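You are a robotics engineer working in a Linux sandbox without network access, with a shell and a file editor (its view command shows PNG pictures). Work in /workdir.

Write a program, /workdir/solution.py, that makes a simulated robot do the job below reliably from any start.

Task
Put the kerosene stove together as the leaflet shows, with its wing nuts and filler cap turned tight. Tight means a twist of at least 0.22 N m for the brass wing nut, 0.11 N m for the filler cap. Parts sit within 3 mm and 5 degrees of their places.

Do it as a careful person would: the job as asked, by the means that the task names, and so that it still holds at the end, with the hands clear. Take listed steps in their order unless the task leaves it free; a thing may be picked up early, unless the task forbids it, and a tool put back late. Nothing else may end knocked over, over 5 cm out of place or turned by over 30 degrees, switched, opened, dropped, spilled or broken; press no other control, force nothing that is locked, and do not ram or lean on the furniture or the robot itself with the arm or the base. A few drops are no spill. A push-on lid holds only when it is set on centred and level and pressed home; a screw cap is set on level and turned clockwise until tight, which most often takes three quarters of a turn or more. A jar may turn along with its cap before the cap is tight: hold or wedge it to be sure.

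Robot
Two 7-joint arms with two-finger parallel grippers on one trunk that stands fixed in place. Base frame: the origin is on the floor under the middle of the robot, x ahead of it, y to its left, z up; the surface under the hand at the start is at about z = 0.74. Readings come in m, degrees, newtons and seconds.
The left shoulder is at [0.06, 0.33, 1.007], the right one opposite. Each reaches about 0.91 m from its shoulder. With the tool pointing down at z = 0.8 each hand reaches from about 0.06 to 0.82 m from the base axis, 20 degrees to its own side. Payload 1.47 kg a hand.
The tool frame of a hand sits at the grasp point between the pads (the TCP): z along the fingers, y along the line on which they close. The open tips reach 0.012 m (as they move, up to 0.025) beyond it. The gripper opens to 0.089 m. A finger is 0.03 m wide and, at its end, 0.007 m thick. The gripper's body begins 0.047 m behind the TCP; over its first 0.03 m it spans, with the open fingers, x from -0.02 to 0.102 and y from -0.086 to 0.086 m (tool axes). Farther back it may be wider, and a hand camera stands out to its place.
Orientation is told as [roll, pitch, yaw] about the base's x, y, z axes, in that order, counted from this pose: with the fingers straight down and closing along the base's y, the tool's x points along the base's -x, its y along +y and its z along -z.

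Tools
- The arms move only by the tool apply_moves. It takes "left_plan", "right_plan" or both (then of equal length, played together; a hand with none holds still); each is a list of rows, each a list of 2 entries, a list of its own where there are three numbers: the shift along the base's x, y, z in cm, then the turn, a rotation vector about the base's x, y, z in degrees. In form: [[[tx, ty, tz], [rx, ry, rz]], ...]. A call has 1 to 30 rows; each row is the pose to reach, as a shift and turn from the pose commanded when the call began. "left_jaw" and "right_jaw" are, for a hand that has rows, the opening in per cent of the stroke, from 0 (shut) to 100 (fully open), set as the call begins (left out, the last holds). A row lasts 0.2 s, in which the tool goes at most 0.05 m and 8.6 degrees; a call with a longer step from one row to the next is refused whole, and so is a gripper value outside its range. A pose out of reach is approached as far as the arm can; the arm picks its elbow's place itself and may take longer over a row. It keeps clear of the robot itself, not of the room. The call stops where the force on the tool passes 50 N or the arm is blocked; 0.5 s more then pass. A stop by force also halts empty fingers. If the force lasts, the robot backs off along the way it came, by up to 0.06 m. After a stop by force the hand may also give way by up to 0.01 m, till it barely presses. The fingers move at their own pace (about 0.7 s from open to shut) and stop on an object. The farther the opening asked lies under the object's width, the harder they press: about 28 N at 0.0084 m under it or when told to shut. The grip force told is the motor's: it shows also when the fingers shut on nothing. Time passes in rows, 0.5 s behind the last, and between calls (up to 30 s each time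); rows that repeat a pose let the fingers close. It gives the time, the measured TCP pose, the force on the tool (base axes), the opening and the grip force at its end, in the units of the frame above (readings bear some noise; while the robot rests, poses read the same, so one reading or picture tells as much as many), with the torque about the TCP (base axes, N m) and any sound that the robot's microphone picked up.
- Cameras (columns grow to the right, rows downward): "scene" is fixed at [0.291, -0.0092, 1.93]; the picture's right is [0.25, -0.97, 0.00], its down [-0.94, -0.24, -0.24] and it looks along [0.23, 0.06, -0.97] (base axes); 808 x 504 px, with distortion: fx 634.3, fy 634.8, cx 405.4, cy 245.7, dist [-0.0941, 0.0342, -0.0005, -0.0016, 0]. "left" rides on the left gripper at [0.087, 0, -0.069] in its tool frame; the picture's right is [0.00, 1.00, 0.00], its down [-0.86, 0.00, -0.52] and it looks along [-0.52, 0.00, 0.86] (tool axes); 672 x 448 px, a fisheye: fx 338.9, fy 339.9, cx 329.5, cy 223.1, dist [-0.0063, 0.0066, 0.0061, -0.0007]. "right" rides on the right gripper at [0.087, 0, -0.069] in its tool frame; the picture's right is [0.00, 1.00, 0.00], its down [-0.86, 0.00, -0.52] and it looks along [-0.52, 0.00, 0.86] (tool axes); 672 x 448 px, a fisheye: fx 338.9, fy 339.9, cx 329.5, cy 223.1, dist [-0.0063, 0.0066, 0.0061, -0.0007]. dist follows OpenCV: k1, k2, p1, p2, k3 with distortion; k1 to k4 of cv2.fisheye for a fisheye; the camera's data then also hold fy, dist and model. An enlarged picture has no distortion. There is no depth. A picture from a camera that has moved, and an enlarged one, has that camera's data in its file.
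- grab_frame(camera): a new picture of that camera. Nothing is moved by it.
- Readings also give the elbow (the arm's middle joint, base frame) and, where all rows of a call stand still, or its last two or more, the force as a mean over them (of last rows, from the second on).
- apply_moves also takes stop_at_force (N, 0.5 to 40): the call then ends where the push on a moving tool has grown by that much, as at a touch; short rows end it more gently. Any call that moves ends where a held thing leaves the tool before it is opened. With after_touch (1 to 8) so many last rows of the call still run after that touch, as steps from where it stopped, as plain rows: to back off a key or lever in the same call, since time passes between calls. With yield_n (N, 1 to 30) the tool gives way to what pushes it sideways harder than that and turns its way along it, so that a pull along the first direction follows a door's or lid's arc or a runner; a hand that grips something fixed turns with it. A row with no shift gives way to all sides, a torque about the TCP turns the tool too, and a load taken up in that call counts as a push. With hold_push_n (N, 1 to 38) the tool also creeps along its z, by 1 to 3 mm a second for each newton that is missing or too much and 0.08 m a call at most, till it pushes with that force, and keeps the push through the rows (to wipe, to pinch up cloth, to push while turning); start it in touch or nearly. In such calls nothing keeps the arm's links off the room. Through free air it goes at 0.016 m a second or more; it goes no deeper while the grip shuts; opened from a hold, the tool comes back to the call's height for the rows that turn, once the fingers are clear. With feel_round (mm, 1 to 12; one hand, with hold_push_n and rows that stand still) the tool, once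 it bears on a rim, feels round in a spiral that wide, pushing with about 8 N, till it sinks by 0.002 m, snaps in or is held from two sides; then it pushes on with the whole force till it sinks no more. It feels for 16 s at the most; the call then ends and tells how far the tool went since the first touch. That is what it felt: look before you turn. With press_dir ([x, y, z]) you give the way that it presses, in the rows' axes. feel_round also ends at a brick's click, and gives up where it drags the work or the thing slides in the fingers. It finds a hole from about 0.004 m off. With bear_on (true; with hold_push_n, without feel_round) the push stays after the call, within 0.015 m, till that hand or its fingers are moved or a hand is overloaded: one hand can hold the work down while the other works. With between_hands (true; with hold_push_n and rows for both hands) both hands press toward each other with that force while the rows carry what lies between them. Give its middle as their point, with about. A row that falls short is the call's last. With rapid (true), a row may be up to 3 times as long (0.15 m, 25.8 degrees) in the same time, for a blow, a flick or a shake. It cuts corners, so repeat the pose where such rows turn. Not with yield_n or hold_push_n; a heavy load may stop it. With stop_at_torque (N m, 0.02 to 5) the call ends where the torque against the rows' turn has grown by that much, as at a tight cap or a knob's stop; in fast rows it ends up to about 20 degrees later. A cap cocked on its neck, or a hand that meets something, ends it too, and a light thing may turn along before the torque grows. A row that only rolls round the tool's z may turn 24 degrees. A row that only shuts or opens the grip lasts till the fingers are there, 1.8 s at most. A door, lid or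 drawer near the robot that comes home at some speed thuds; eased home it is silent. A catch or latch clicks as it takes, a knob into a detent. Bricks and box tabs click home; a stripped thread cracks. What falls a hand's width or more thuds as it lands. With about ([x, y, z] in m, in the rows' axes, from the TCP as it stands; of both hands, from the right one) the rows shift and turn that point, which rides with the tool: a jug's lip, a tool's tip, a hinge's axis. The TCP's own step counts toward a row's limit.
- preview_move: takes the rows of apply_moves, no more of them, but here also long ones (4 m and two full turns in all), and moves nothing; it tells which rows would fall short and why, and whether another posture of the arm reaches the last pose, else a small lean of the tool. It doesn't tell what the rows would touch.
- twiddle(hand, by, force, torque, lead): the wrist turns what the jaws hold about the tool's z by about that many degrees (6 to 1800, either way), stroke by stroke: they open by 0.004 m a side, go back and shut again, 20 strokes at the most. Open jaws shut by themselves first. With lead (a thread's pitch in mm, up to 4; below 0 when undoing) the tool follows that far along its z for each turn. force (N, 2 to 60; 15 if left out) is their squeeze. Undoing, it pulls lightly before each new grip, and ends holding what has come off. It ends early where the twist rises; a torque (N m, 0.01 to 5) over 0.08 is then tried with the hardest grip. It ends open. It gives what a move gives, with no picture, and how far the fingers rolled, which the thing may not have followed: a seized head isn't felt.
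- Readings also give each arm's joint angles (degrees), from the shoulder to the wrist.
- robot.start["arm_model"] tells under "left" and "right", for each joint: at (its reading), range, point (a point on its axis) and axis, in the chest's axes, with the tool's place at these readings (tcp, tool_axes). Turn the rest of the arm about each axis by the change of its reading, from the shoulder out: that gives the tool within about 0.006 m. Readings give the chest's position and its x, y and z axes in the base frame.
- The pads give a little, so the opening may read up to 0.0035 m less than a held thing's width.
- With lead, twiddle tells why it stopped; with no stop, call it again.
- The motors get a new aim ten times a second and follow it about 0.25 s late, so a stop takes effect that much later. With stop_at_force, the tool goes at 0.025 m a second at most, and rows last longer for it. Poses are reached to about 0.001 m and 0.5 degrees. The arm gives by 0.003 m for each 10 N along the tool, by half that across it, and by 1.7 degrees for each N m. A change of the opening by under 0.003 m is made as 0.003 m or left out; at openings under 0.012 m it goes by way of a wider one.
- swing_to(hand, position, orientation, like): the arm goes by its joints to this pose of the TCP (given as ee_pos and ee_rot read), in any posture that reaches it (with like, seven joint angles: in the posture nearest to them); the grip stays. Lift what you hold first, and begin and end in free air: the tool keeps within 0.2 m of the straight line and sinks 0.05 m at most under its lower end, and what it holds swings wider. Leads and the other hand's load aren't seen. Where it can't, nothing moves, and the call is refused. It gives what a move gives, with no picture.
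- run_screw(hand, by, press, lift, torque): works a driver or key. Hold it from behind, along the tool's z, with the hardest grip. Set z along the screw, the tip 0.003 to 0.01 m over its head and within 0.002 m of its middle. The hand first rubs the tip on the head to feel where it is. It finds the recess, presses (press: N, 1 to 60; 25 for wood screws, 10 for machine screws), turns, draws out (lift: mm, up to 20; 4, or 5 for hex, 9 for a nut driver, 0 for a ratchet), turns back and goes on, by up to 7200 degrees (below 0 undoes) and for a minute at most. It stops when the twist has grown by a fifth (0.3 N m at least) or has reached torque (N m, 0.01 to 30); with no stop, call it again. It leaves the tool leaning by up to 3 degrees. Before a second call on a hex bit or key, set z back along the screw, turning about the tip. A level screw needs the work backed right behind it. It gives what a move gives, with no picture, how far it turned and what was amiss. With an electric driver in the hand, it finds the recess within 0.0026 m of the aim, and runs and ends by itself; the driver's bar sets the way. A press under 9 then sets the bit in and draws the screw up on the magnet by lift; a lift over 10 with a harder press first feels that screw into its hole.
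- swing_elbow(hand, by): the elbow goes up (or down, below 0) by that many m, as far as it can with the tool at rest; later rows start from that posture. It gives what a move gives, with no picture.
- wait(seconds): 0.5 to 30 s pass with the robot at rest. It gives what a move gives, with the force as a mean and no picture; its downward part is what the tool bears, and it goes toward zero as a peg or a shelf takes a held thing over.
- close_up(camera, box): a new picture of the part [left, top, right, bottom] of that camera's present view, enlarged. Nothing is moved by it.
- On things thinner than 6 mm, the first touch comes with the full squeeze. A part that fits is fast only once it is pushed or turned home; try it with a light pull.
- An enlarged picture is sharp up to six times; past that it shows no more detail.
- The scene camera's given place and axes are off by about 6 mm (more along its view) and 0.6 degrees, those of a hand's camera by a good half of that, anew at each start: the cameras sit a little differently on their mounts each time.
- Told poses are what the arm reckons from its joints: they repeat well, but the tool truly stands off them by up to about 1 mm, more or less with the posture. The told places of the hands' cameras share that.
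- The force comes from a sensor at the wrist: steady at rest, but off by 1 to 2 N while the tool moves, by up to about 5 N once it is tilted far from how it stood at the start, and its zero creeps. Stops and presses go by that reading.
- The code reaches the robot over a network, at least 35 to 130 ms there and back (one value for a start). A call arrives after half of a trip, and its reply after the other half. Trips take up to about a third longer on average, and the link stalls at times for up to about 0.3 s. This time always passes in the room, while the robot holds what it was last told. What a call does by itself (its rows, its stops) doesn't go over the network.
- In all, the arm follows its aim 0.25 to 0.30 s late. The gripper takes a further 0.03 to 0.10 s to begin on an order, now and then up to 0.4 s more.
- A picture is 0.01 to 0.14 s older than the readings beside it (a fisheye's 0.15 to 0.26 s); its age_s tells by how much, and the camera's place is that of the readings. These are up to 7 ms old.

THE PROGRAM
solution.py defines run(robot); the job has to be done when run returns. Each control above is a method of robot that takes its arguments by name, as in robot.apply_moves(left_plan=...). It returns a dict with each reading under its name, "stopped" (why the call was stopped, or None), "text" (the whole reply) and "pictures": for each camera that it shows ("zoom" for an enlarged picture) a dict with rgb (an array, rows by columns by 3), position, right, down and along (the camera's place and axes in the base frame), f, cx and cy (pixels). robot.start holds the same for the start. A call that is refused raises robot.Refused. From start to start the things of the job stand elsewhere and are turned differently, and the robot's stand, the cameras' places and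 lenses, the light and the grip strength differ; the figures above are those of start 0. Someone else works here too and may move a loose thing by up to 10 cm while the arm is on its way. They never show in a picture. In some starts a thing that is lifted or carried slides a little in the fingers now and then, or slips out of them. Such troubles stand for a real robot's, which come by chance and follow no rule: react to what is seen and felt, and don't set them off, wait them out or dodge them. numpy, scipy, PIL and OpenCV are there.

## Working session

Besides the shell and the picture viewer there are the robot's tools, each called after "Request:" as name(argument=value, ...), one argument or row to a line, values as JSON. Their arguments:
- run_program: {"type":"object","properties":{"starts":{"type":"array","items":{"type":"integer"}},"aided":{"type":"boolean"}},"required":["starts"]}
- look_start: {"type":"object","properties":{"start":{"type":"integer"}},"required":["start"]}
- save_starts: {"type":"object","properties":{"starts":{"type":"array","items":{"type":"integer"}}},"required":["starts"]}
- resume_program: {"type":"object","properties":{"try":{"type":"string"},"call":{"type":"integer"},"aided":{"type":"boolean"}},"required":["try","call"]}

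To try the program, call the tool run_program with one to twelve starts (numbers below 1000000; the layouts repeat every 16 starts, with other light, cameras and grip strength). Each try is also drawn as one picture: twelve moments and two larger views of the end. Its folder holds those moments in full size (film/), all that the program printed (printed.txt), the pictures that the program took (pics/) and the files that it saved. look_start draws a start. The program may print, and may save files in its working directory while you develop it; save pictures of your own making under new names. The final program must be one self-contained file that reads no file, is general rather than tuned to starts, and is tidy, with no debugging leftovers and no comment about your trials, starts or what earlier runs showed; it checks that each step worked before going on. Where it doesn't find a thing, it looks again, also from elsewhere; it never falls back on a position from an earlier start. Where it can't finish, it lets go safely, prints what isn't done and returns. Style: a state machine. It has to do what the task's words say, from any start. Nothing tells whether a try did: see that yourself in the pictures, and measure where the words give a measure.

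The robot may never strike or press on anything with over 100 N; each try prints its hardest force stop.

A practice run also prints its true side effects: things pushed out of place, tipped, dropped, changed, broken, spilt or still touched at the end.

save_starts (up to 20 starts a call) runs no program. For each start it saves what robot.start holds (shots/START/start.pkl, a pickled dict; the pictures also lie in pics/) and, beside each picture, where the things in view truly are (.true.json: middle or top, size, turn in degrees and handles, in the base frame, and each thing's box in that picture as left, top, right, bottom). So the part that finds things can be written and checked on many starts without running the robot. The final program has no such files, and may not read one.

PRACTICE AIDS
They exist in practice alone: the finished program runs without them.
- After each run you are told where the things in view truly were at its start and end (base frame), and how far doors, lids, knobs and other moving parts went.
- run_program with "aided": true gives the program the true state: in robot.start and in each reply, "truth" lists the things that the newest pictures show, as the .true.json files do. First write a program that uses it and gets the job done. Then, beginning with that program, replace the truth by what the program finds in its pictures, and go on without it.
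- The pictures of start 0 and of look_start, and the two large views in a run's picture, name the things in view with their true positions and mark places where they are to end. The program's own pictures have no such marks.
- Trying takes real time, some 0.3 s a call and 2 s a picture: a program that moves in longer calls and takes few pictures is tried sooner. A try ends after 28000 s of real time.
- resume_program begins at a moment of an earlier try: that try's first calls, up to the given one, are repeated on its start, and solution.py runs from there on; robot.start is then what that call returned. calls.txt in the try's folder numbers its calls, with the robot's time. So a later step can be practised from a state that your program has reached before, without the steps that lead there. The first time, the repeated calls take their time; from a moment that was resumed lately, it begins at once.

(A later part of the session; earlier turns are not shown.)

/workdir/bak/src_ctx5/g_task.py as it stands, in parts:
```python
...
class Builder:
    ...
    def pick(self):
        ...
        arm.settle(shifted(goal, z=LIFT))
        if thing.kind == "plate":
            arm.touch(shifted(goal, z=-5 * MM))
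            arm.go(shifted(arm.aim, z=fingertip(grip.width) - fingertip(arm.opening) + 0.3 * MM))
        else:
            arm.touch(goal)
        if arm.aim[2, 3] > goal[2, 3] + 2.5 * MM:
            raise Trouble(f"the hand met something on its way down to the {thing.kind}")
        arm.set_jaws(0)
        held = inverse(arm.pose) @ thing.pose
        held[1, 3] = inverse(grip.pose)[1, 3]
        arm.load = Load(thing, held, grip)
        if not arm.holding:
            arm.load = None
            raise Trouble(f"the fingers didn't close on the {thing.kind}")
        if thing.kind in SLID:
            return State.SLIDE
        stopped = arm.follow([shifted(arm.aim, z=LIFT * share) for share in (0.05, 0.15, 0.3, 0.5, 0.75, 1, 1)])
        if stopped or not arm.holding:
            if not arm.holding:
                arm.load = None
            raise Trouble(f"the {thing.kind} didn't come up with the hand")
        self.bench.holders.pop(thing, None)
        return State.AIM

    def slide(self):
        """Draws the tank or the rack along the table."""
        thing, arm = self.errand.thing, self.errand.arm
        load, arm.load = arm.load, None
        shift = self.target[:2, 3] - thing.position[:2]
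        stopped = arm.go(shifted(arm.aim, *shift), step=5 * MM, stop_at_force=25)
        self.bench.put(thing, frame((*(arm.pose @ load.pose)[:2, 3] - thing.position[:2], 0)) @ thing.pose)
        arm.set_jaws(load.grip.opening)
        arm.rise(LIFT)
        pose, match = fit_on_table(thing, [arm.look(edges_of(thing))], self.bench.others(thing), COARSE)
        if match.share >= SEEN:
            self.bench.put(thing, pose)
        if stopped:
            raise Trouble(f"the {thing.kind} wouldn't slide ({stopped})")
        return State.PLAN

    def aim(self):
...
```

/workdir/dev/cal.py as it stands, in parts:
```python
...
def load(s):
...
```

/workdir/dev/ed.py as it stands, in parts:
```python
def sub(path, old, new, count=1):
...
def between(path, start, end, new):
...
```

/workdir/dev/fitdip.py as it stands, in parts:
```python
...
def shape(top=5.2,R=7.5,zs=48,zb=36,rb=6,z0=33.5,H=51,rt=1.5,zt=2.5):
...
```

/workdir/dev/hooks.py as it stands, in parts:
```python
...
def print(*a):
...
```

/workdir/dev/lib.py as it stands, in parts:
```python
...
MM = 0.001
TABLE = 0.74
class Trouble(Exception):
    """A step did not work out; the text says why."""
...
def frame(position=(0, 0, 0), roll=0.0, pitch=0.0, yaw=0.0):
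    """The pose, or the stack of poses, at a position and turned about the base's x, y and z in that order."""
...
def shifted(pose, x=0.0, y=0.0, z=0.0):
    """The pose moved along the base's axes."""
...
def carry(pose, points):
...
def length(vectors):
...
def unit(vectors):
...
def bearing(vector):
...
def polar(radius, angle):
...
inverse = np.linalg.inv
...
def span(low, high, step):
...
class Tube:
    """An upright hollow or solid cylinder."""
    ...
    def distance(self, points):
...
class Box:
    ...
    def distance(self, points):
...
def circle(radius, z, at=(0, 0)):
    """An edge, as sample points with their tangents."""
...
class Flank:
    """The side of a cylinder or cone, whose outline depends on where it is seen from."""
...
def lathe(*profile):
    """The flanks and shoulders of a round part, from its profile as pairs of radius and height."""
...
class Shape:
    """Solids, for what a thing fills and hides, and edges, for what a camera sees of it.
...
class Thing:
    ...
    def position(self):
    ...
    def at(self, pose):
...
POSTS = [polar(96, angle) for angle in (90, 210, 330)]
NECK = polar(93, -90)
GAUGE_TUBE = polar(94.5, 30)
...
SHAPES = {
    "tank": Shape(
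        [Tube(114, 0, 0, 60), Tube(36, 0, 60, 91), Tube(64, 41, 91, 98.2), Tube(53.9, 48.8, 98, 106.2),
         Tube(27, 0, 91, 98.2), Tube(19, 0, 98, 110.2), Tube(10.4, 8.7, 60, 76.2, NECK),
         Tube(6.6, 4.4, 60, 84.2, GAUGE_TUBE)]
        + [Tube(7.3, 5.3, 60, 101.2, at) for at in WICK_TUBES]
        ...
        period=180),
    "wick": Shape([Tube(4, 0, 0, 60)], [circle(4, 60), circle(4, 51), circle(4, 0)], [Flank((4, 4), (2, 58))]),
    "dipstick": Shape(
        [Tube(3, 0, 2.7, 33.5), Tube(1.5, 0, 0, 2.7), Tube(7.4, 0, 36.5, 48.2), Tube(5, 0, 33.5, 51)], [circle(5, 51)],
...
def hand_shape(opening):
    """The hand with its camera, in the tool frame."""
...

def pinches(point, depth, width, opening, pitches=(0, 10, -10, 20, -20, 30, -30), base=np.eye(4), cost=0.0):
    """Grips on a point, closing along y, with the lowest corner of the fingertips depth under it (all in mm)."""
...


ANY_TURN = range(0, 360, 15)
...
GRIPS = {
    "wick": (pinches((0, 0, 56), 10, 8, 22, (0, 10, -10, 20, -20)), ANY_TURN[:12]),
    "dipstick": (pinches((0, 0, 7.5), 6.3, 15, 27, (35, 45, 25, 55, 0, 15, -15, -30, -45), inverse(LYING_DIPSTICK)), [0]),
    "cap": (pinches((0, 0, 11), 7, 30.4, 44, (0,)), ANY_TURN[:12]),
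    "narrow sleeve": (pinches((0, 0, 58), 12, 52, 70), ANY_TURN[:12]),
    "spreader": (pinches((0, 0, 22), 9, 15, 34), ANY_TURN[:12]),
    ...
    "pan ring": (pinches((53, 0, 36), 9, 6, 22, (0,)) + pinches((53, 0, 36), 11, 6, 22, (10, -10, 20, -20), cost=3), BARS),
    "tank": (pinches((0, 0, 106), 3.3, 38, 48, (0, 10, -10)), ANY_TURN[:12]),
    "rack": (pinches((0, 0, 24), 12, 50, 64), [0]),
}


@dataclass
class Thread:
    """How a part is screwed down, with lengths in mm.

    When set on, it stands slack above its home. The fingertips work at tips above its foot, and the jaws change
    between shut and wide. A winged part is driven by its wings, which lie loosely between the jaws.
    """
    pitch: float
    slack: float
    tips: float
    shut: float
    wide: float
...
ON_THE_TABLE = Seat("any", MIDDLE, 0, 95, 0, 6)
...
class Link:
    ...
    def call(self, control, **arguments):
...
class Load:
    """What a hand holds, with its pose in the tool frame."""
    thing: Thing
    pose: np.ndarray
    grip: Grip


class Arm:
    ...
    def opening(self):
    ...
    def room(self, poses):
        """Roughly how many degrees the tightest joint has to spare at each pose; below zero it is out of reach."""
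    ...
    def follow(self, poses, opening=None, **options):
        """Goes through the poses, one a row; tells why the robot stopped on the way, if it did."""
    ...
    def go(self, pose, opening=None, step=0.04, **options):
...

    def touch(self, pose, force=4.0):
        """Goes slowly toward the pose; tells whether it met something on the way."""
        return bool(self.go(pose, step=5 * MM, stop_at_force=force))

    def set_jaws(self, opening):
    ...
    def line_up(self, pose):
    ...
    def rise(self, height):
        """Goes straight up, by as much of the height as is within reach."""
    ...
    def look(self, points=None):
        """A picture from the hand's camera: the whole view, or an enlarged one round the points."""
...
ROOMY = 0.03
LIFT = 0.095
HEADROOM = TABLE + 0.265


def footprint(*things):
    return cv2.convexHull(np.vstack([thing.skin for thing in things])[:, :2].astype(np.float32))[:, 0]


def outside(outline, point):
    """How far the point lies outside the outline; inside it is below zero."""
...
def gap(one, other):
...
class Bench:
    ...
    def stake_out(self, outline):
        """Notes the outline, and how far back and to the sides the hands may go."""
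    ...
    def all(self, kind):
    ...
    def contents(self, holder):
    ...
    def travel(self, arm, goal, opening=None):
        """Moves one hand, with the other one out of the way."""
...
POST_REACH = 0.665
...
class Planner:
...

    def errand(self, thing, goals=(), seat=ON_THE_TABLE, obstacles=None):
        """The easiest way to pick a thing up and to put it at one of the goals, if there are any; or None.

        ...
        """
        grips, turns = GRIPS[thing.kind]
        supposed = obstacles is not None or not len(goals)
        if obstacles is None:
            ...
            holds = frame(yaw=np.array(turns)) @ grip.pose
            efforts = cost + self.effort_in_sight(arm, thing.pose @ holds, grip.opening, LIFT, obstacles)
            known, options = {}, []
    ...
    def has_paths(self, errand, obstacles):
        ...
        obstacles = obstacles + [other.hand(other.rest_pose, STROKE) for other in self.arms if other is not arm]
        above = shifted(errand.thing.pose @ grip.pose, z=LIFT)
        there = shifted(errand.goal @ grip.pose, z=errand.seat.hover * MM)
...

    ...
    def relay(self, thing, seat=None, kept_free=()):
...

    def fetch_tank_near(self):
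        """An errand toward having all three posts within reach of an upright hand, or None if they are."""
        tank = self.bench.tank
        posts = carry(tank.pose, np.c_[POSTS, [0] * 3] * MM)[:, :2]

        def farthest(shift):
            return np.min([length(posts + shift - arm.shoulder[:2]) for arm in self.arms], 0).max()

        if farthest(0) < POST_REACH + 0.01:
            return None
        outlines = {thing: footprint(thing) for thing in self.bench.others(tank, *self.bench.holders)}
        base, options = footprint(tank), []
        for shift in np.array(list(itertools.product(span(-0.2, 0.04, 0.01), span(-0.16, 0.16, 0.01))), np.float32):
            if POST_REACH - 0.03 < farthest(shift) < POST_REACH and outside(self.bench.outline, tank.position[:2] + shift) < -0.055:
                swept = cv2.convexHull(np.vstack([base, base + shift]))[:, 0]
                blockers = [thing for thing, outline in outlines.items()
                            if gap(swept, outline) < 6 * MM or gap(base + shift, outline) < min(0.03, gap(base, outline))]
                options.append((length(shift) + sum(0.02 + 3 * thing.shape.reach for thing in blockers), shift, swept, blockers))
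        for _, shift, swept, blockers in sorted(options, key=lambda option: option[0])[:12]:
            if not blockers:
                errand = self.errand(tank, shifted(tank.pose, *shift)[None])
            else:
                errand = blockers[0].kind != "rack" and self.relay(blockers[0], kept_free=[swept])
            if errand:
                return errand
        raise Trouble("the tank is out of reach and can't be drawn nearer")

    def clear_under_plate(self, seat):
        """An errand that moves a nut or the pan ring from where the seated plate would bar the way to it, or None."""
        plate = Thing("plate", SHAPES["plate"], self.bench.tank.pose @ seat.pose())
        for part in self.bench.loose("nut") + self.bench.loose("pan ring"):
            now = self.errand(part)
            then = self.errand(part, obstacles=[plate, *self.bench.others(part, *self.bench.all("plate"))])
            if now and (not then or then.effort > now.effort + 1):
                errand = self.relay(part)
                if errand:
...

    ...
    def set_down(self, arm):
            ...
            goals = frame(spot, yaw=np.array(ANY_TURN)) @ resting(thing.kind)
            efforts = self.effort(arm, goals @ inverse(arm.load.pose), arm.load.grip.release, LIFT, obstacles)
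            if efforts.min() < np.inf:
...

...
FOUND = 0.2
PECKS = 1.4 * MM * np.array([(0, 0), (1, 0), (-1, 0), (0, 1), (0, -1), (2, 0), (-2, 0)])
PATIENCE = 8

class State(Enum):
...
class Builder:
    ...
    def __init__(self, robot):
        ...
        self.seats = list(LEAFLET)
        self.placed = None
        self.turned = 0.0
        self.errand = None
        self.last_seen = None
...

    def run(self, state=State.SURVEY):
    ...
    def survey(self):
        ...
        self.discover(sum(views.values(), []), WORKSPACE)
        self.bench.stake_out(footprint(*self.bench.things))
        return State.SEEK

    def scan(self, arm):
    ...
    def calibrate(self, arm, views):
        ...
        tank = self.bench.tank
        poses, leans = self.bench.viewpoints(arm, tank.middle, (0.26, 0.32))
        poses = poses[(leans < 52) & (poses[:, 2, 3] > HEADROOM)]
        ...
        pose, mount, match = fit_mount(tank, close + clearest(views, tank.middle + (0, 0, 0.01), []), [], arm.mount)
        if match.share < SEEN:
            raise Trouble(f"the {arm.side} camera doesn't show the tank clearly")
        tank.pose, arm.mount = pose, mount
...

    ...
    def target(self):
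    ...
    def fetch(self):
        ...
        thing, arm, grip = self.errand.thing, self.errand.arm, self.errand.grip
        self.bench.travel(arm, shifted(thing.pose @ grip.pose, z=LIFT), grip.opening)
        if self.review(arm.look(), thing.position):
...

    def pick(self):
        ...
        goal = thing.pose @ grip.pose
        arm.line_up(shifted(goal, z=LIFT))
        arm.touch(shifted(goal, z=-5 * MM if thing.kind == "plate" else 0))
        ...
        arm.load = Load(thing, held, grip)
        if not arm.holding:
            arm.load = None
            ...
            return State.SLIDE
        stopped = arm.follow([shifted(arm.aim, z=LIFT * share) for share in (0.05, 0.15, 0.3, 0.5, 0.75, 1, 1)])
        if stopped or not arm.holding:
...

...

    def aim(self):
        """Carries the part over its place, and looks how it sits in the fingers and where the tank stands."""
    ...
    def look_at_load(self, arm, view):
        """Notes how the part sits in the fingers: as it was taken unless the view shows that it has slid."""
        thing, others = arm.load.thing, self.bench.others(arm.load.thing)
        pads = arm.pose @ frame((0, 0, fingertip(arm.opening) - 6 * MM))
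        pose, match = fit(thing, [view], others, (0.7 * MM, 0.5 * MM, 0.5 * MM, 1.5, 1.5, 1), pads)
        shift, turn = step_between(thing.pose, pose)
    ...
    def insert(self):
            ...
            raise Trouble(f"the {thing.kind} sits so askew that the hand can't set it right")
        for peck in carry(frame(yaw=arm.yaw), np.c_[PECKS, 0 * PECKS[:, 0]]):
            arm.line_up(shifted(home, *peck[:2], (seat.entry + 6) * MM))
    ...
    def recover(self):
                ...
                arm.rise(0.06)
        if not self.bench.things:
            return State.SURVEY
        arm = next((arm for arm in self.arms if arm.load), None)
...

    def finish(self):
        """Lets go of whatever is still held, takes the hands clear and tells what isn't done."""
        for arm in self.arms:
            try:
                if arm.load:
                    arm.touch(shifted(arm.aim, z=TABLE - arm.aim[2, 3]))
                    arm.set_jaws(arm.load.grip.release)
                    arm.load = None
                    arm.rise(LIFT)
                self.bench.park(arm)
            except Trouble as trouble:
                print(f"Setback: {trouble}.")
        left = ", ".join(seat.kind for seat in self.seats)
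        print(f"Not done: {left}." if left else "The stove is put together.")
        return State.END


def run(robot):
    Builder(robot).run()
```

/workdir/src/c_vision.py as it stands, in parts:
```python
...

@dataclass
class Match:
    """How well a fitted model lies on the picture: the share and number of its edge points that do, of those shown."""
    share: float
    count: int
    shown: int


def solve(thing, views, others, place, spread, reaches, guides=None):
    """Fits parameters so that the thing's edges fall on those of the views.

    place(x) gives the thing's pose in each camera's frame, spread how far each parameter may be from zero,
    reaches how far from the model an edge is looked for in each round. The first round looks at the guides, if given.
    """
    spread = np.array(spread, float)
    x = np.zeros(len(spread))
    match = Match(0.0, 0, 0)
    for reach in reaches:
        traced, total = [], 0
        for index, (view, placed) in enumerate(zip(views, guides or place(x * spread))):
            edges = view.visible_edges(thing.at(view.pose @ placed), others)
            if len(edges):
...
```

```bash
cd /workdir; cat dev/e20.py; cat dev/ed.py; cat dev/rv.py; cat dev/mock.py; cat dev/last.sh dev/build.sh
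```

```text
def run(robot):
    b=Builder(robot); b.seats=[LEAFLET[i] for i in (0,6,7)]; b.run()
def sub(path, old, new, count=1):
    path='/workdir/'+path
    s=open(path).read()
    assert s.count(old)>=1, (path, old[:70])
    assert count!=1 or s.count(old)==1, ('multi', path, old[:70])
    open(path,'w').write(s.replace(old,new))
def between(path, start, end, new):
    path='/workdir/'+path
    s=open(path).read()
    assert s.count(start)==1, ('start', s.count(start), start)
    i=s.index(start); j=s.index(end,i+1) if end else len(s)
    open(path,'w').write(s[:i]+new+s[j:])
G,P,V,A,B,L,T=('src/'+n+'.py' for n in 'a_geometry b_parts c_vision d_arm e_bench f_planner g_task'.split())
# views of a run, by call number, rebuilt from its log and pics
import sys, json, glob, re, os, pickle
sys.path.insert(0,'/workdir/dev')
from lib import *
from PIL import Image
from mont import mont
np.set_printoptions(precision=2,suppress=True,linewidth=170)
def desc(p): return f"[{(p[:3,3]*1000).round(1)} | {Rotation.from_matrix(p[:3,:3]).as_euler('xyz',degrees=True).round(1)}]"
def pose_of(t):
    a,b=t.split('|'); return frame(np.array(a.split(','),float)/1000,*np.array(b.split(','),float))
class Run:
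    def __init__(s,name):
        s.d=d='/workdir/runs/'+name; s.log=open(d+'/log.txt').read().splitlines()
        calls=[int(l.split()[0]) for l in open(d+'/calls.txt') if l.split()[-1] in('grab_frame','close_up')]
        files=[f[:-4] for f in sorted(glob.glob(d+('/kept' if os.path.isdir(d+'/kept') else '/pics')+'/*.png'),key=lambda f:int(os.path.basename(f).split('_')[0])) if not os.path.basename(f).startswith('000_')]
        s.files=dict(zip(calls,files)); s.calls=calls; s.moves=[]; s.mounts={}; side=None
        for l in s.log:
            m=re.match(r'#(\d+) t\d+ ([lr])\S* .*?P(\S+) R(\S+) .* w([\d.]+)/',l)
            if m: side=m[2]; s.moves.append((int(m[1]),side,tool_pose(np.array(m[3].split(','),float)/1000,*np.array(m[4].split(','),float)),float(m[5])/1000))
            m=re.match(r'\s*mount \[(.*?)\] \[(.*?)\]',l)
            if m: s.mounts[side]=pose_of(m[2]); s.tank=pose_of(m[1])
        s.white={}
        if len(calls)>=10:
            for k,cs in (('l',calls[:5]),('r',calls[5:10])): s.white[k]=table_colour([s.view(c) for c in cs])
    def view(s,n):
        f=s.files[n]; j=json.load(open(f+'.json')); j['rgb']=np.array(Image.open(f+'.png').convert('RGB')); j.setdefault('f',j.get('fx'))
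        _,side,pose,w=[m for m in s.moves if m[0]<n][-1]
        return View(j,Thing('hand',hand_shape(w),pose),s.mounts.get(side,np.eye(4)),s.white.get(side))
    def survey(s): return [s.view(c) for c in s.calls[:10]]
def draw(v,things,others=(),scale=1):
    im=cv2.resize(v.rgb,None,fx=scale,fy=scale,interpolation=cv2.INTER_CUBIC)
    for t in things:
        e=v.visible_edges(t,[o for o in others if o is not t])
        for u in v.project(carry(t.pose,e[:,:3])): cv2.circle(im,tuple((((u+0.5)*scale-0.5)*16).round().astype(int).tolist()),18,(0,255,255),-1,cv2.LINE_AA,4)
    return im
# offline planning bench: ideal arms
import sys, pickle, json, time, os
sys.path.insert(0,'/workdir/dev')
from lib import *
np.set_printoptions(precision=3,suppress=True,linewidth=170)
class Fake:
    class Refused(Exception): pass
    def __init__(s,start): s.start=start
def put(b,a,pose,w=None):
    a.aim=pose; b.link.readings[a.side+'_ee_pos']=pose[:3,3]; b.link.readings[a.side+'_ee_rot']=tool_angles(pose)
    if w is not None: b.link.readings[a.side+'_width']=w
def layout(s):
    b=Builder(Fake(pickle.load(open(f'/workdir/shots/0/start.pkl','rb')))); B=b.bench
    B.things=[Thing(k,SHAPES[k],p) for k,p in pickle.load(open(f'/workdir/dev/layout{s}.pk','rb'))]
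    for w in B.all('wick'): B.holders[w]=B.all('rack')[0]
    for a in b.arms: put(b,a,a.rest_pose)
    B.stake_out(footprint(*B.things))
    return b
def route(B,a,goal,w): return B.route(a,np.array([a.aim,goal]),lambda p:B.clearance(p,w,B.obstacles(a),a.load))
def play(b,name):
    B=b.bench; out=[]; cpu=0; n=0
    while b.seats and n<40:
        seat=b.seats[0]; t0=time.time(); n+=1
        try: e=b.planner.next_errand(seat)
        except Trouble as t:
            out.append(f'FAIL {t}'); b.seats.pop(0)
            if 'tank' in str(t): break
            [B.forget(x) for x in B.loose(seat.kind)[:1]]; continue
        a,th=e.arm,e.thing; t1=time.time()-t0
        for o in b.arms:
            if o is not a: put(b,o,o.rest_pose)
        h=shifted(th.pose@e.grip.pose,z=LIFT); r1=route(B,a,h,e.grip.opening); put(b,a,h,e.grip.width)
        a.load=Load(th,inverse(e.grip.pose),e.grip); h2=shifted(e.goal@e.grip.pose,z=e.seat.hover*MM); r2=route(B,a,h2,e.grip.width) if th.kind not in('tank','rack') else 1; a.load=None
        put(b,a,h2,e.grip.release); d=length(e.goal[:2,3]-th.position[:2]); B.put(th,e.goal); B.holders.pop(th,None)
        tilt=180-lean(h)
        o=f"{th.kind[:4]}:{a.side[0]}{e.effort:.1f}"+(f"/{tilt:.0f}°" if tilt>2 else '')+(f">{180-lean(h2):.0f}°" if abs(180-lean(h2)-tilt)>2 else '')+('' if r1 is not None and r2 is not None else ' NOROUTE')+(f' cpu{t1:.0f}' if t1>3 else '')
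        if e.seat is ON_THE_TABLE: o=f'[{o} by {d*1000:.0f}]'
        else:
            B.holders[th]=B.tank; b.seats.pop(0)
            if seat.thread:
                try: a,hi,lo=b.planner.turning_room(th,th.position+(0,0,(seat.thread.slack+seat.thread.tips+2)*MM+0.024),seat.thread); o+=f'({a.side[0]}{hi-lo:.0f})'
                except Trouble as t: o+=' FAIL turn'
        out.append(o)
    print(name,' '.join(out),flush=True)
if __name__=='__main__':
    for s in map(int,sys.argv[1:]): play(layout(s),s)
#!/bin/bash
# last.sh [grep pattern] : log of the newest run, without joints
d=${D:-$(ls -d /workdir/runs/* | tail -1)}; echo $d; grep -E "${1:-.}" $d/log.txt | sed -E 's/ *\| q .*//; s/ +/ /g' | cut -c1-${2:-200}
#!/bin/bash
# build.sh extra.py : library + experiment
cd /workdir
cat src/[a-y]_*.py > dev/lib.py
cat dev/lib.py "$@" > solution.py
```

```bash
cd /workdir; cp -r src bak/src_ctx7; PYTHONPATH=dev python - <<'E'
from ed import *
sub(P,'''    "wick": Shape([Tube(4, 0, 0, 60)], [circle(4, 60), circle(4, 51), circle(4, 0)], [Flank((4, 4), (2, 58))]),
''','''    "wick": Shape([Tube(3.9, 0, 2, 58.5), Tube(3, 0, 0, 60)], [circle(4, 51.3)],
                  lathe((0, 0), (3, 0), (4, 2.2), (4, 51.3)) + lathe((3.85, 51.3), (3.85, 59.15), (0, 60))),
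''')
between(P,'@dataclass\nclass Grip:','def pinches','''@dataclass
class Grip:
    """A way to hold a part: the tool's pose in the part's frame and the part's width there.

    The hand comes down to it from lift above, with the jaws at opening.
    """
    pose: np.ndarray
    width: float
    opening: float
    cost: float = 0.0
    lift: float = 0.095

    @property
    def release(self):
        return max(self.width + 8 * MM, 13 * MM)

    def turned(self, yaw):
        return replace(self, pose=frame(yaw=yaw) @ self.pose)


''')
sub(P,'''    "tank": (pinches((0, 0, 106), 3.3, 38, 48, (0, 10, -10)), ANY_TURN[:12]),
''','''    "tank": ([replace(pinches((0, 0, 125), 20, 14, 36, (50,), frame((0, 96 * MM, 0), yaw=yaw))[0], lift=0.13)
              for yaw in range(30, 151, 20)], range(0, 360, 120)),
''')
sub(B,'LIFT = 0.095\n','')
sub(L,'''seat=ON_THE_TABLE, obstacles=None):
        """The easiest''','''seat=ON_THE_TABLE, obstacles=None, turns=None):
        """The easiest''')
sub(L,'''        grips, turns = GRIPS[thing.kind]
''','''        grips, turns = GRIPS[thing.kind][0], turns or GRIPS[thing.kind][1]
''')
sub(L,'grip.opening, LIFT, obstacles)','grip.opening, grip.lift, obstacles)')
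sub(L,'grip.pose, z=LIFT)','grip.pose, z=grip.lift)')
sub(L,'arm.load.grip.release, LIFT, obstacles)','arm.load.grip.release, arm.load.grip.lift, obstacles)')
between(L,'    def fetch_tank_near','    def clear_under_plate','''    def fetch_tank_near(self):
        """An errand toward having all three posts within reach of an upright hand, or None if they are.

        The tank is drawn by its foremost post, and may swing round behind it.
        """
        tank = self.bench.tank
        middle, posts = tank.position[:2], np.array(POSTS) @ tank.pose[:2, :2].T * MM

        def farthest(shift):
            return np.min([length(middle + posts + shift - arm.shoulder[:2]) for arm in self.arms], 0).max()

        if farthest(0) < POST_REACH + 0.01:
            return None
        outlines = {thing: footprint(thing) for thing in self.bench.others(tank, *self.bench.holders)}
        base, options = footprint(tank), []
        for shift in np.array(list(itertools.product(span(-0.2, 0.04, 0.01), span(-0.16, 0.16, 0.01)))):
            if POST_REACH - 0.03 < farthest(shift) < POST_REACH and outside(self.bench.outline, middle + shift) < -0.055:
                lead = int(np.argmax(posts @ shift))
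                swing = (unit(posts[lead]) - unit(shift)) * min(0.4 * length(shift), 0.06)
                end = hull(np.vstack([base + shift, base + shift + swing]))
                swept = hull(np.vstack([base, end]))
                blockers = [thing for thing, outline in outlines.items()
                            if gap(swept, outline) < 6 * MM or gap(end, outline) < min(0.03, gap(base, outline))]
                cost = length(shift) + length(swing) + sum(0.02 + 3 * thing.shape.reach for thing in blockers)
                options.append((cost, shift, lead, swept, blockers))
        for _, shift, lead, swept, blockers in sorted(options, key=lambda option: option[0])[:12]:
            if not blockers:
                errand = self.errand(tank, shifted(tank.pose, *shift)[None], turns=[120 * lead])
            else:
                errand = blockers[0].kind != "rack" and self.relay(blockers[0], kept_free=[swept])
            if errand:
                return errand
        raise Trouble("the tank is out of reach and can't be drawn nearer")

''')
sub(B,'''def footprint(*things):
    return cv2.convexHull(np.vstack([thing.skin for thing in things])[:, :2].astype(np.float32))[:, 0]
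''','''def hull(points):
    return cv2.convexHull(points[:, :2].astype(np.float32))[:, 0]


def footprint(*things):
    return hull(np.vstack([thing.skin for thing in things]))
''')
sub(A,'''    def touch(self, pose, force=4.0):
        """Goes slowly toward the pose; tells whether it met something on the way."""
        return bool(self.go(pose, step=5 * MM, stop_at_force=force))''','''    def touch(self, pose, force=4.0, step=5 * MM):
        """Goes slowly toward the pose; tells whether it met something on the way."""
        return bool(self.go(pose, step=step, stop_at_force=force))''')
sub(A,'''    """What a hand holds, with its pose in the tool frame."""
    thing: Thing
    pose: np.ndarray
    grip: Grip
''','''    """What a hand holds, with its pose in the tool frame: now, and as it was taken."""
    thing: Thing
    pose: np.ndarray
    grip: Grip
    taken: np.ndarray = None
''')
sub(T,'''PECKS = 1.4 * MM * np.array([(0, 0), (1, 0), (-1, 0), (0, 1), (0, -1), (2, 0), (-2, 0)])
''','''PECKS = [(0, 0)] + [polar(radius * MM, heading + side) for radius, headings in
                    ((1.7, (0, 60, 120)), (3, (30, 150, 90)), (4.5, (0,))) for heading in headings for side in (0, 180)]
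''')
sub(T,'''        self.placed = None
        self.turned = 0.0
''','''        self.surveyed = False
        self.placed = None
        self.turned = 0.0
''')
sub(T,'''        self.bench.stake_out(footprint(*self.bench.things))
''','''        self.bench.stake_out(footprint(*self.bench.things))
        self.surveyed = True
''')
sub(T,'tank.middle, (0.26, 0.32))','tank.middle, np.array([0.26, 0.32]) + 0.03 * (self.setbacks % 2))')
sub(T,'''        if match.share < SEEN:
            raise Trouble(f"the {arm.side} camera''','''        if match.share < max(SEEN, CLEAR - 0.05 - 0.1 * self.setbacks):
            raise Trouble(f"the {arm.side} camera''')
sub(T,'        if not self.bench.things:\n','        if not self.surveyed:\n')
sub(T,'shifted(thing.pose @ grip.pose, z=LIFT), grip.opening)','shifted(thing.pose @ grip.pose, z=grip.lift), grip.opening)')
sub(T,'shifted(goal, z=LIFT))','shifted(goal, z=grip.lift))')
between(T,'        stopped = arm.follow([shifted(arm.aim, z=LIFT * share)','    def aim(self)','''        if thing.kind == "plate":
            self.take_deeper(arm)
        arm.load.taken = arm.load.pose
        stopped = arm.follow([shifted(arm.aim, z=grip.lift * share) for share in (0.05, 0.15, 0.3, 0.5, 0.75, 1, 1)])
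        if stopped or not arm.holding:
            if not arm.holding:
                arm.load = None
            raise Trouble(f"the {thing.kind} didn't come up with the hand")
        self.bench.holders.pop(thing, None)
        return State.AIM

    @staticmethod
    def take_deeper(arm):
        """Tips the hand about the finger in the plate's hole, so that the thin edge there slides up the pad."""
        plate = arm.pose @ arm.load.pose
        across = frame(plate[:3, 3], yaw=bearing(plate[:3, 3] - arm.aim[:3, 3]))

        def tipped(pose, hinge, angle):
            return across @ frame((hinge, 0, 0), pitch=angle) @ frame((-hinge, 0, 0)) @ inverse(across) @ pose

        arm.follow(tipped(arm.aim, -0.062, np.array([1.5, 3, 4.5, 6, 6])))
        arm.load.pose = inverse(arm.pose) @ tipped(plate, 0.12, 1.5)

    def slide(self):
        """Draws the tank or the rack along the table, and looks how it has swung about the fingers."""
        thing, arm = self.errand.thing, self.errand.arm
        load, arm.load = arm.load, None
        shift = self.target[:2, 3] - thing.position[:2]
        stopped = arm.go(shifted(arm.aim, *shift), step=5 * MM, stop_at_force=25)
        self.bench.put(thing, shifted(thing.pose, *(arm.pose @ load.pose)[:2, 3] - thing.position[:2]))
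        pads = frame((arm.pose @ frame((0, 0, 11 * MM)))[:3, 3])
        arm.set_jaws(load.grip.opening)
        arm.rise(load.grip.lift)
        view, others = arm.look(), self.bench.others(thing, *self.bench.contents(thing))
        pose, match = find_near(thing.at(best_turn(thing, pads, [view], others, span(-45, 45, 0.5))), [view], others)
        if match.share >= SEEN:
            self.bench.put(thing, pose)
        if stopped:
            raise Trouble(f"the {thing.kind} wouldn't slide ({stopped})")
        return State.PLAN

''')
sub(T,'''        thing, others = arm.load.thing, self.bench.others(arm.load.thing)
        pads =''','''        thing, others = arm.load.thing, self.bench.others(arm.load.thing)
        thing.pose = arm.pose @ arm.load.taken
        pads =''')
between(T,'        for peck in carry(frame(yaw=arm.yaw)','            if not arm.holding:','''        end = -3 if seat.drop is None else seat.drop
        for peck in PECKS @ frame(yaw=-arm.yaw)[:2, :2]:
            arm.line_up(shifted(home, *peck, (seat.entry + 6) * MM))
            touched = (arm.touch(shifted(home, *peck, max(end + 1, seat.entry - 6) * MM), step=2 * MM)
                       or arm.touch(shifted(home, *peck, end * MM)))
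''')
between(T,'    def finish(self)','def run(robot)','''    def finish(self):
        """Puts down whatever is still held, takes the hands clear and tells what isn't done."""
        for step in (self.take_aside, self.let_go, self.bench.park):
            for arm in self.arms:
                try:
                    step(arm)
                except Trouble as trouble:
                    print(f"Setback: {trouble}.")
        left = ", ".join(seat.kind for seat in self.seats)
        print(f"Not done: {left}." if left else "The stove is put together.")
        return State.END

    def take_aside(self, arm):
        errand = arm.load and self.planner.set_down(arm)
        if errand:
            self.bench.travel(arm, shifted(errand.goal @ inverse(arm.load.pose), z=errand.grip.lift))

    @staticmethod
    def let_go(arm):
        load, arm.load = arm.load, None
        if load:
            arm.touch(shifted(arm.aim, z=TABLE - arm.aim[2, 3]))
            arm.set_jaws(load.grip.release)
            arm.rise(load.grip.lift)


''')
E
grep -n LIFT src/* dev/hooks.py; sed -i 's/z=LIFT/z=e.grip.lift/' dev/mock.py; dev/build.sh dev/hooks.py; time python dev/mock.py 2 3 7 11 14 | cut -c1-420
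```

```text
2 [nut:l2.5 by 126] [tank:r14.6/50° by 32] wick:l1.0 wick:l1.0 wick:l1.0 wick:l0.9 wick:l0.9 wick:l0.9 dips:l9.5/30°>53° cap:l2.1(l75) narr:r1.9/10° spre:r2.4/10° wide:r3.5 chim:l1.5 plat:l0.0 nut:r1.5/10°(r220) nut:l3.0(l220) nut:l1.3(l220) pan :r1.6
3 FAIL the tank is out of reach and can't be drawn nearer
7 FAIL the tank is out of reach and can't be drawn nearer
11 FAIL the tank is out of reach and can't be drawn nearerTraceback (most recent call last):
  File "/workdir/dev/mock.py", line 46, in <module>
    for s in map(int,sys.argv[1:]): play(layout(s),s)
                                         ~~~~~~^^^
  File "/workdir/dev/mock.py", line 14, in layout
    B.things=[Thing(k,SHAPES[k],p) for k,p in pickle.load(open(f'/workdir/dev/layout{s}.pk','rb'))]
                                                          ~~~~^^^^^^^^^^^^^^^^^^^^^^^^^^^^^^^^^^^
FileNotFoundError: [Errno 2] No such file or directory: '/workdir/dev/layout14.pk'

real	0m10.497s
user	0m10.508s
sys	0m0.096s
```

```bash
cd /workdir; ls dev/layout*; cat > dev/t1.py <<'E'
from mock import *
for s in (2,3,7,11):
    b=layout(s); t=b.bench.tank; print(s,t.position,bearing(t.pose[:3,0]))
    posts=carry(t.pose,np.c_[POSTS,[0]*3]*MM); lead=int(np.argmin(posts[:,0])); print(' lead',posts[lead])
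    for pitch,z in ((50,125),(40,140),(30,155),(-40,140),(0,182)):
      for a in b.arms:
        row=[]
        for yaw in range(-30,211,30):
            g=pinches((0,0,z),20 if pitch else 8,14,36,(pitch,),frame((0,96*MM,0),yaw=yaw))[0 if pitch>=0 else 1].turned(120*lead)
            p=t.pose@g.pose; ps=np.array([p,shifted(p,z=0.13),shifted(p,x=-0.08),shifted(p,x=-0.08,z=0.13)])
            row.append(int(a.room(ps).min()))
        print('  ',pitch,a.side,row)
E
PYTHONPATH=dev python dev/t1.py
```

```text
dev/layout0.pk
dev/layout1.pk
dev/layout10.pk
dev/layout11.pk
dev/layout2.pk
dev/layout3.pk
dev/layout4.pk
dev/layout5.pk
dev/layout6.pk
dev/layout7.pk
dev/layout8.pk
dev/layout9.pkTraceback (most recent call last):
  File "/workdir/dev/t1.py", line 1, in <module>
    from mock import *
  File "/workdir/dev/mock.py", line 4, in <module>
    from lib import *
  File "/workdir/dev/lib.py", line 14, in <module>
    import cv2
ModuleNotFoundError: No module named 'cv2'
```

```bash
cd /workdir; echo $PYTHONPATH; python dev/t1.py
```

```text
2 [0.636 0.077 0.74 ] 177.76174795442105
 lead [0.554 0.128 0.74 ]
   50 left [-1, 12, 19, 13, -47, -9, 21, 15, 7]
   50 right [-79, -79, -58, -23, 16, 27, 0, -13, 22]
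   40 left [3, 18, 32, 14, -25, 0, 26, 24, 10]
   40 right [-68, -68, -51, -21, 12, 26, 0, 0, 19]
   30 left [7, 26, 36, 15, -2, 4, 26, 34, 15]
   30 right [-56, -56, -42, -19, 7, 29, 8, 3, 22]
   -40 left [3, 32, 40, 14, -6, 0, 26, 50, 21]
   -40 right [-68, -68, -51, -21, 12, 26, 0, 0, 19]
   0 left [21, 36, 36, 36, 36, 36, 36, 36, 36]
   0 right [-12, -18, -12, -12, -12, -12, -12, -12, -12]
3 [0.722 0.151 0.74 ] -90.25021426769432
 lead [0.674 0.069 0.74 ]
   50 left [17, -23, 5, 30, 8, -30, -63, -78, -73]
   50 right [-28, 11, 16, -24, 6, 18, -19, -60, -90]
   40 left [13, -8, 4, 33, 5, -28, -55, -68, -63]
   40 right [-29, 5, 17, -4, 4, 11, -21, -56, -82]
   30 left [16, 0, 11, 27, 2, -24, -45, -55, -51]
   30 right [-30, -3, 17, 6, 13, 2, -24, -51, -71]
   -40 left [13, -14, 4, 33, 5, -28, -55, -68, -63]
   -40 right [-29, 5, 17, -19, 4, 11, -21, -56, -82]
   0 left [-9, -9, -9, -9, -9, -9, -9, -23, -9]
   0 right [-32, -32, -32, -32, -32, -32, -32, -32, -32]
7 [0.627 0.052 0.74 ] -90.0377877636825
 lead [ 0.579 -0.031  0.74 ]
   50 left [-5, -19, 17, 26, 5, -31, -58, -65, -51]
   50 right [18, 24, 12, -44, 0, 25, 20, -14, -42]
   40 left [0, 0, 14, 37, 4, -27, -49, -55, -43]
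   40 right [21, 37, 9, -27, 4, 31, 21, -10, -34]
   30 left [6, 0, 19, 30, 4, -20, -37, -42, -33]
   30 right [19, 36, 14, -2, 8, 30, 19, -5, -23]
   -40 left [0, -13, 14, 38, 4, -27, -49, -55, -43]
   -40 right [21, 37, 9, -27, 4, 31, 21, -10, -34]
   0 left [2, 2, 2, 2, 2, 2, -7, -23, 2]
   0 right [14, 14, 14, 14, 14, 14, 14, 14, 2]
11 [0.712 0.165 0.74 ] -88.72607330873105
 lead [0.662 0.247 0.74 ]
   50 left [-55, -38, -6, 21, 25, -10, -30, 20, 23]
   50 right [-122, -142, -140, -117, -79, -37, -2, 0, 3]
   40 left [-45, -31, -4, 28, 26, 0, -3, 18, 34]
   40 right [-114, -130, -129, -110, -78, -42, -12, 4, 2]
   30 left [-32, -22, 0, 24, 26, 4, 0, 19, 35]
   30 right [-104, -117, -116, -101, -76, -49, -25, -12, -13]
   -40 left [-45, -31, -4, 28, 26, 0, 0, 18, 41]
   -40 right [-114, -130, -129, -110, -78, -42, -12, -6, 0]
   0 left [-18, 11, 11, 11, 11, 11, 11, 11, 11]
   0 right [-70, -70, -70, -70, -70, -70, -70, -70, -70]
```

```bash
cd /workdir; cat > dev/t1.py <<'E'
from mock import *
import lib
for s in (3,7,11):
    b=layout(s); P=b.planner; e0=P.errand; r0=P.relay
    def errand(thing,*a,**k):
        r=e0(thing,*a,**k)
        if thing.kind=='tank': print('  tank',(a[0][0]-thing.pose)[:2,3],k,r and r.effort)
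        return r
    def relay(thing,*a,**k):
        r=r0(thing,*a,**k); print('  relay',thing.kind,thing.position,r and r.effort); return r
    P.errand=errand; P.relay=relay; print(s)
    try: P.fetch_tank_near()
    except Trouble as t: print(t)
E
python dev/t1.py
```

```text
3
  relay chimney [ 0.608 -0.061  0.74 ] None
the tank is out of reach and can't be drawn nearer
7
  relay chimney [ 0.504 -0.15   0.74 ] None
  relay chimney [ 0.504 -0.15   0.74 ] None
  relay chimney [ 0.504 -0.15   0.74 ] None
  relay chimney [ 0.504 -0.15   0.74 ] None
  relay chimney [ 0.504 -0.15   0.74 ] None
  relay chimney [ 0.504 -0.15   0.74 ] None
  relay chimney [ 0.504 -0.15   0.74 ] None
  relay chimney [ 0.504 -0.15   0.74 ] None
  relay chimney [ 0.504 -0.15   0.74 ] None
  relay chimney [ 0.504 -0.15   0.74 ] None
  relay chimney [ 0.504 -0.15   0.74 ] None
  relay chimney [ 0.504 -0.15   0.74 ] None
the tank is out of reach and can't be drawn nearer
11
  relay chimney [ 0.621 -0.064  0.74 ] None
  relay chimney [ 0.621 -0.064  0.74 ] None
  relay chimney [ 0.621 -0.064  0.74 ] None
  relay chimney [ 0.621 -0.064  0.74 ] None
  relay chimney [ 0.621 -0.064  0.74 ] None
  relay chimney [ 0.621 -0.064  0.74 ] None
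  relay chimney [ 0.621 -0.064  0.74 ] None
  relay chimney [ 0.621 -0.064  0.74 ] None
  relay chimney [ 0.621 -0.064  0.74 ] None
  relay chimney [ 0.621 -0.064  0.74 ] None
  relay chimney [ 0.621 -0.064  0.74 ] None
  relay chimney [ 0.621 -0.064  0.74 ] None
the tank is out of reach and can't be drawn nearer
```

```bash
cd /workdir; cat > dev/top.py <<'E'
from mock import *
from mont import mont
def top(b,extra=()):
    im=np.full((380,640,3),255,np.uint8); f=lambda p:np.c_[(0.72-p[:,1])*470,(0.92-p[:,0])*470].astype(np.int32)
    cv2.polylines(im,[f(b.bench.outline)],True,(180,180,180))
    for t in b.bench.things:
        cv2.polylines(im,[f(footprint(t))],True,(0,0,0)); 
        if t.kind!='wick': cv2.putText(im,t.kind[:4],tuple(f(t.position[None])[0].tolist()),0,0.4,(200,0,0))
    for p in f(carry(b.bench.tank.pose,np.c_[POSTS,[0]*3]*MM)): cv2.circle(im,tuple(p.tolist()),4,(0,120,0),-1)
    for a in b.arms: cv2.circle(im,tuple(f(a.shoulder[None])[0].tolist()),int(POST_REACH*470),(0,0,255))
    for e in extra: cv2.polylines(im,[f(e)],True,(255,0,255))
    return im
if __name__=='__main__': mont([top(layout(int(s))) for s in sys.argv[1:]],'dev/o.png',2)
E
python dev/top.py 2 3 7 11; ls runs/031_start35/film | head -3
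```

```text
00_0s.png
01_17s.png
02_31s.png
```

View /workdir/dev/o.png

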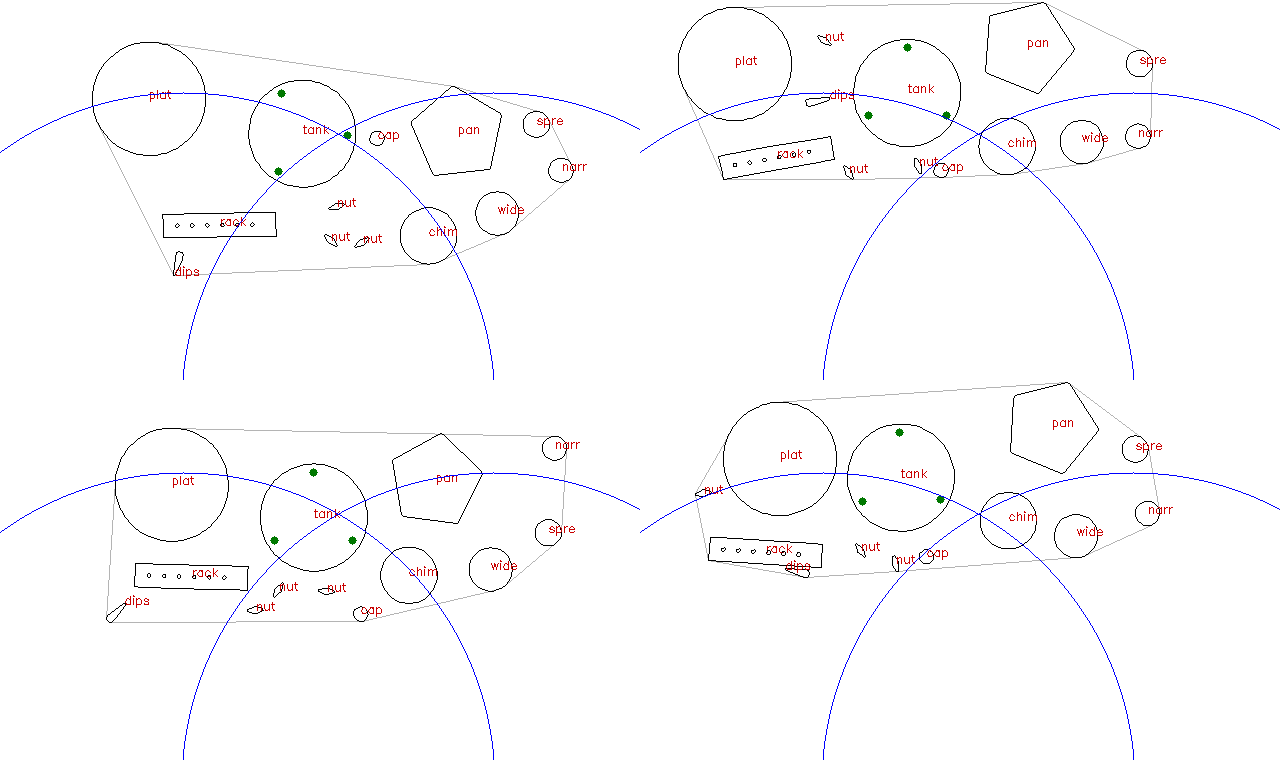

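View /workdir/runs/031_start35/kept/000_scene.png

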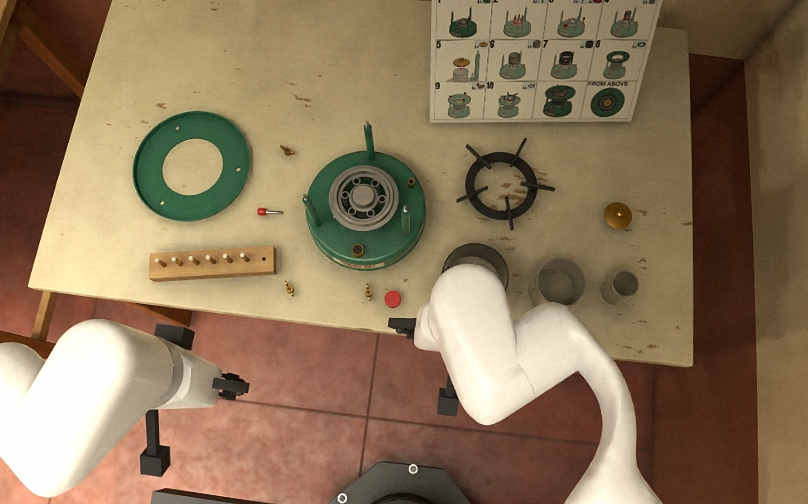

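```bash
cd /workdir; PYTHONPATH=dev python - <<'E'
from ed import *
sub(P,'''    "tank": ([replace(pinches((0, 0, 125), 20, 14, 36, (50,), frame((0, 96 * MM, 0), yaw=yaw))[0], lift=0.13)
              for yaw in range(30, 151, 20)], range(0, 360, 120)),
''','')
sub(P,'''    "rack": (pinches((0, 0, 24), 12, 50, 64), [0]),
}
''','''    "rack": (pinches((0, 0, 24), 12, 50, 64), [0]),
}
HANDLES = {NECK: (70, 6, 21, (0, 15, -15)), GAUGE_TUBE: (76, 10, 13, (0, 15, -15)),
           **{spot: (130, 20, 14, (50, -45)) for spot in POSTS}}


@functools.cache
def handle_grips(spot):
    """The grips on one of the tank's upright stubs that the hand can come down to without meeting the tank."""
    height, depth, width, pitches = HANDLES[spot]
    tank, ways = Thing("tank", SHAPES["tank"], np.eye(4)), frame(np.outer(span(0, 0.13, 0.015), (0, 0, 1)))
    return [replace(grip, lift=0.13) for yaw in range(0, 180, 20)
            for grip in pinches((0, 0, height), depth, width, width + 20, pitches, frame(np.r_[spot, 0] * MM, yaw=yaw))
            if tank.distance(carry(ways @ grip.pose, hand_shape(grip.opening).skin)).min() > -MM]
''')
sub(L,'obstacles=None, turns=None):','obstacles=None, grips=None):')
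sub(L,'''        grips, turns = GRIPS[thing.kind][0], turns or GRIPS[thing.kind][1]
''','''        grips, turns = (grips, [0]) if grips else GRIPS[thing.kind]
''')
sub(L,'by its foremost post, and','by its foremost stub, and')
sub(L,'''        middle, posts = tank.position[:2], np.array(POSTS) @ tank.pose[:2, :2].T * MM
''','''        middle = tank.position[:2]
        posts, stubs = (np.array(list(spots)) @ tank.pose[:2, :2].T * MM for spots in (POSTS, HANDLES))
''')
sub(L,'''                lead = int(np.argmax(posts @ shift))
                swing = (unit(posts[lead]) -''','''                lead = int(np.argmax(stubs @ shift))
                swing = (unit(stubs[lead]) -''')
sub(L,'turns=[120 * lead])','grips=handle_grips(list(HANDLES)[lead]))')
E
dev/build.sh dev/hooks.py; cat > dev/t2.py <<'E'
from mock import *
tank=Thing("tank", SHAPES["tank"], np.eye(4)); ways=frame(np.outer(span(0, 0.13, 0.015), (0, 0, 1)))
for spot in list(HANDLES)[:3]:
    h,d,w,ps=HANDLES[spot]; print(spot)
    for p in ps:
        print(p,[int(1000*tank.distance(carry(ways@pinches((0,0,h),d,w,w+20,(p,),frame(np.r_[spot,0]*MM,yaw=yaw))[0].pose,hand_shape((w+20)*MM).skin)).min()) for yaw in range(0,360,20)])
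E
python dev/t2.py;  time python dev/mock.py 2 3 7 11 | cut -c1-420
```

```text
(5.694607616035192e-15, -93.0)
0 [-3, -3, -2, 4, 5, 5, 4, -2, -3, -3, -3, -5, 4, 5, 5, 4, -5, -3]
15 [-3, -3, -3, 0, 5, 5, 0, -3, -3, -3, -3, -4, 2, 5, 5, 2, -4, -3]
-15 [-3, -3, -3, 2, 5, 5, 2, -3, -3, -3, -3, -6, 0, 5, 5, 0, -6, -3]
(81.83940065762945, 47.24999999999999)
0 [6, 6, 6, 6, -5, -3, 0, -1, 1, 6, 6, 6, 6, 1, -1, 0, -3, -5]
15 [6, 6, 6, 6, 0, -1, 0, -2, -1, 1, 6, 6, 1, -1, -2, 0, -1, 0]
-15 [1, 6, 6, 1, -5, -4, 0, -1, 2, 6, 6, 6, 6, 2, -1, 0, -4, -5]
(5.878304635907295e-15, 96.0)
50 [2, 2, 2, 2, 2, 2, 2, 2, 2, 2, 2, 2, 2, 2, 2, 2, 2, 2]
-45 [2, 2, 2, 0, 0, 0, 0, 2, 2, 2, 2, 2, 2, 2, 2, 2, 2, 2]
2 [tank:l0.0 by 54] wick:l1.0 wick:l1.0 wick:l1.0 wick:l0.9 wick:l0.9 wick:l0.9 dips:l9.6/30°>53° cap:l2.1(l70) narr:r2.9/20° spre:r3.3/20° wide:r4.8/10° chim:l1.5 [nut:l0.0 by 176] plat:l0.0 nut:l1.6(l220) nut:l2.9(l220) nut:l1.3(l220) pan :r5.4/10°
3 [cap:r1.5 by 368] [nut:r6.7/20° by 435] [nut:r2.6/10° by 449] [tank:l0.0 by 120] wick:l0.8 wick:l0.8 wick:l0.8 wick:l0.8 wick:l0.8 wick:l0.8 dips:l9.4/30°>54° cap:r2.1(l75) narr:r3.0/20° spre:r3.6/20° wide:r5.3/20° chim:l1.5 plat:l0.7 nut:l6.5/20°(l220) nut:r5.6/30°(l220) nut:r1.4/10°(l220) pan :r6.4/20°
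7 [nut:r0.0 by 549] [nut:r3.9 by 279] [tank:r0.0 by 60] wick:l0.8 wick:l0.8 wick:l0.8 wick:l0.8 wick:l0.8 wick:l0.8 dips:l11.5/29°>53° cap:l0.0(r75) narr:r3.0/10° spre:r1.0 wide:r1.6 chim:l1.5 plat:l0.0 nut:l4.0(l220) nut:r2.6(l220) nut:r0.9(l220) pan :r0.1
11 [cap:l0.0 by 92] [nut:r4.3/20° by 531] [nut:r3.1 by 369] [tank:l0.0 by 102] wick:l0.8 wick:l0.8 wick:l0.8 wick:l0.8 wick:l0.8 wick:l0.8 [rack:l0.1 by 35] dips:l9.1/29°>54° cap:l0.0(l70) narr:r4.1/20° spre:r4.7/30° wide:l4.7/10° chim:l1.5 plat:l0.0 nut:l3.3/10°(l220) nut:r6.7/30°(l220) nut:r2.2/10°(l220) pan :r7.7/20°
real	0m43.507s
user	0m43.383s
sys	0m0.109s
```

```bash
cd /workdir; sed -i 's/hand_shape(grip.opening).skin)).min() > -MM\]/hand_shape(grip.opening).skin)).min() > MM]/' src/b_parts.py; cat > dev/e21.py <<'E'

def run(robot):
    b=Builder(robot); b.survey()
    if b.bench.tank.position[0]>0.6:
        b.seats=LEAFLET[:2]; b.run(State.SEEK); return
    b.seats=[]
    def aim(self,f=Builder.aim):
        arm=self.errand.arm
        for k in range(2):
            arm.follow([shifted(arm.aim,z=z) for z in (0.04,0.08,0.08,0.04,0,0,0.04,0.08,0.04,0)]); self.link.call('wait',seconds=15)
        return f(self)
    Builder.aim=aim
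    for d in (0,5,-5,10,-10):
        if not b.bench.all('plate'): break
        p=b.bench.all('plate')[0]; e=b.errand=b.planner.errand(p,p.pose[None]); e.grip=e.grip.turned(d); b.setbacks=0; b.run(State.FETCH)
E
dev/build.sh dev/hooks.py dev/e21.py
```

```text
(no output)
```

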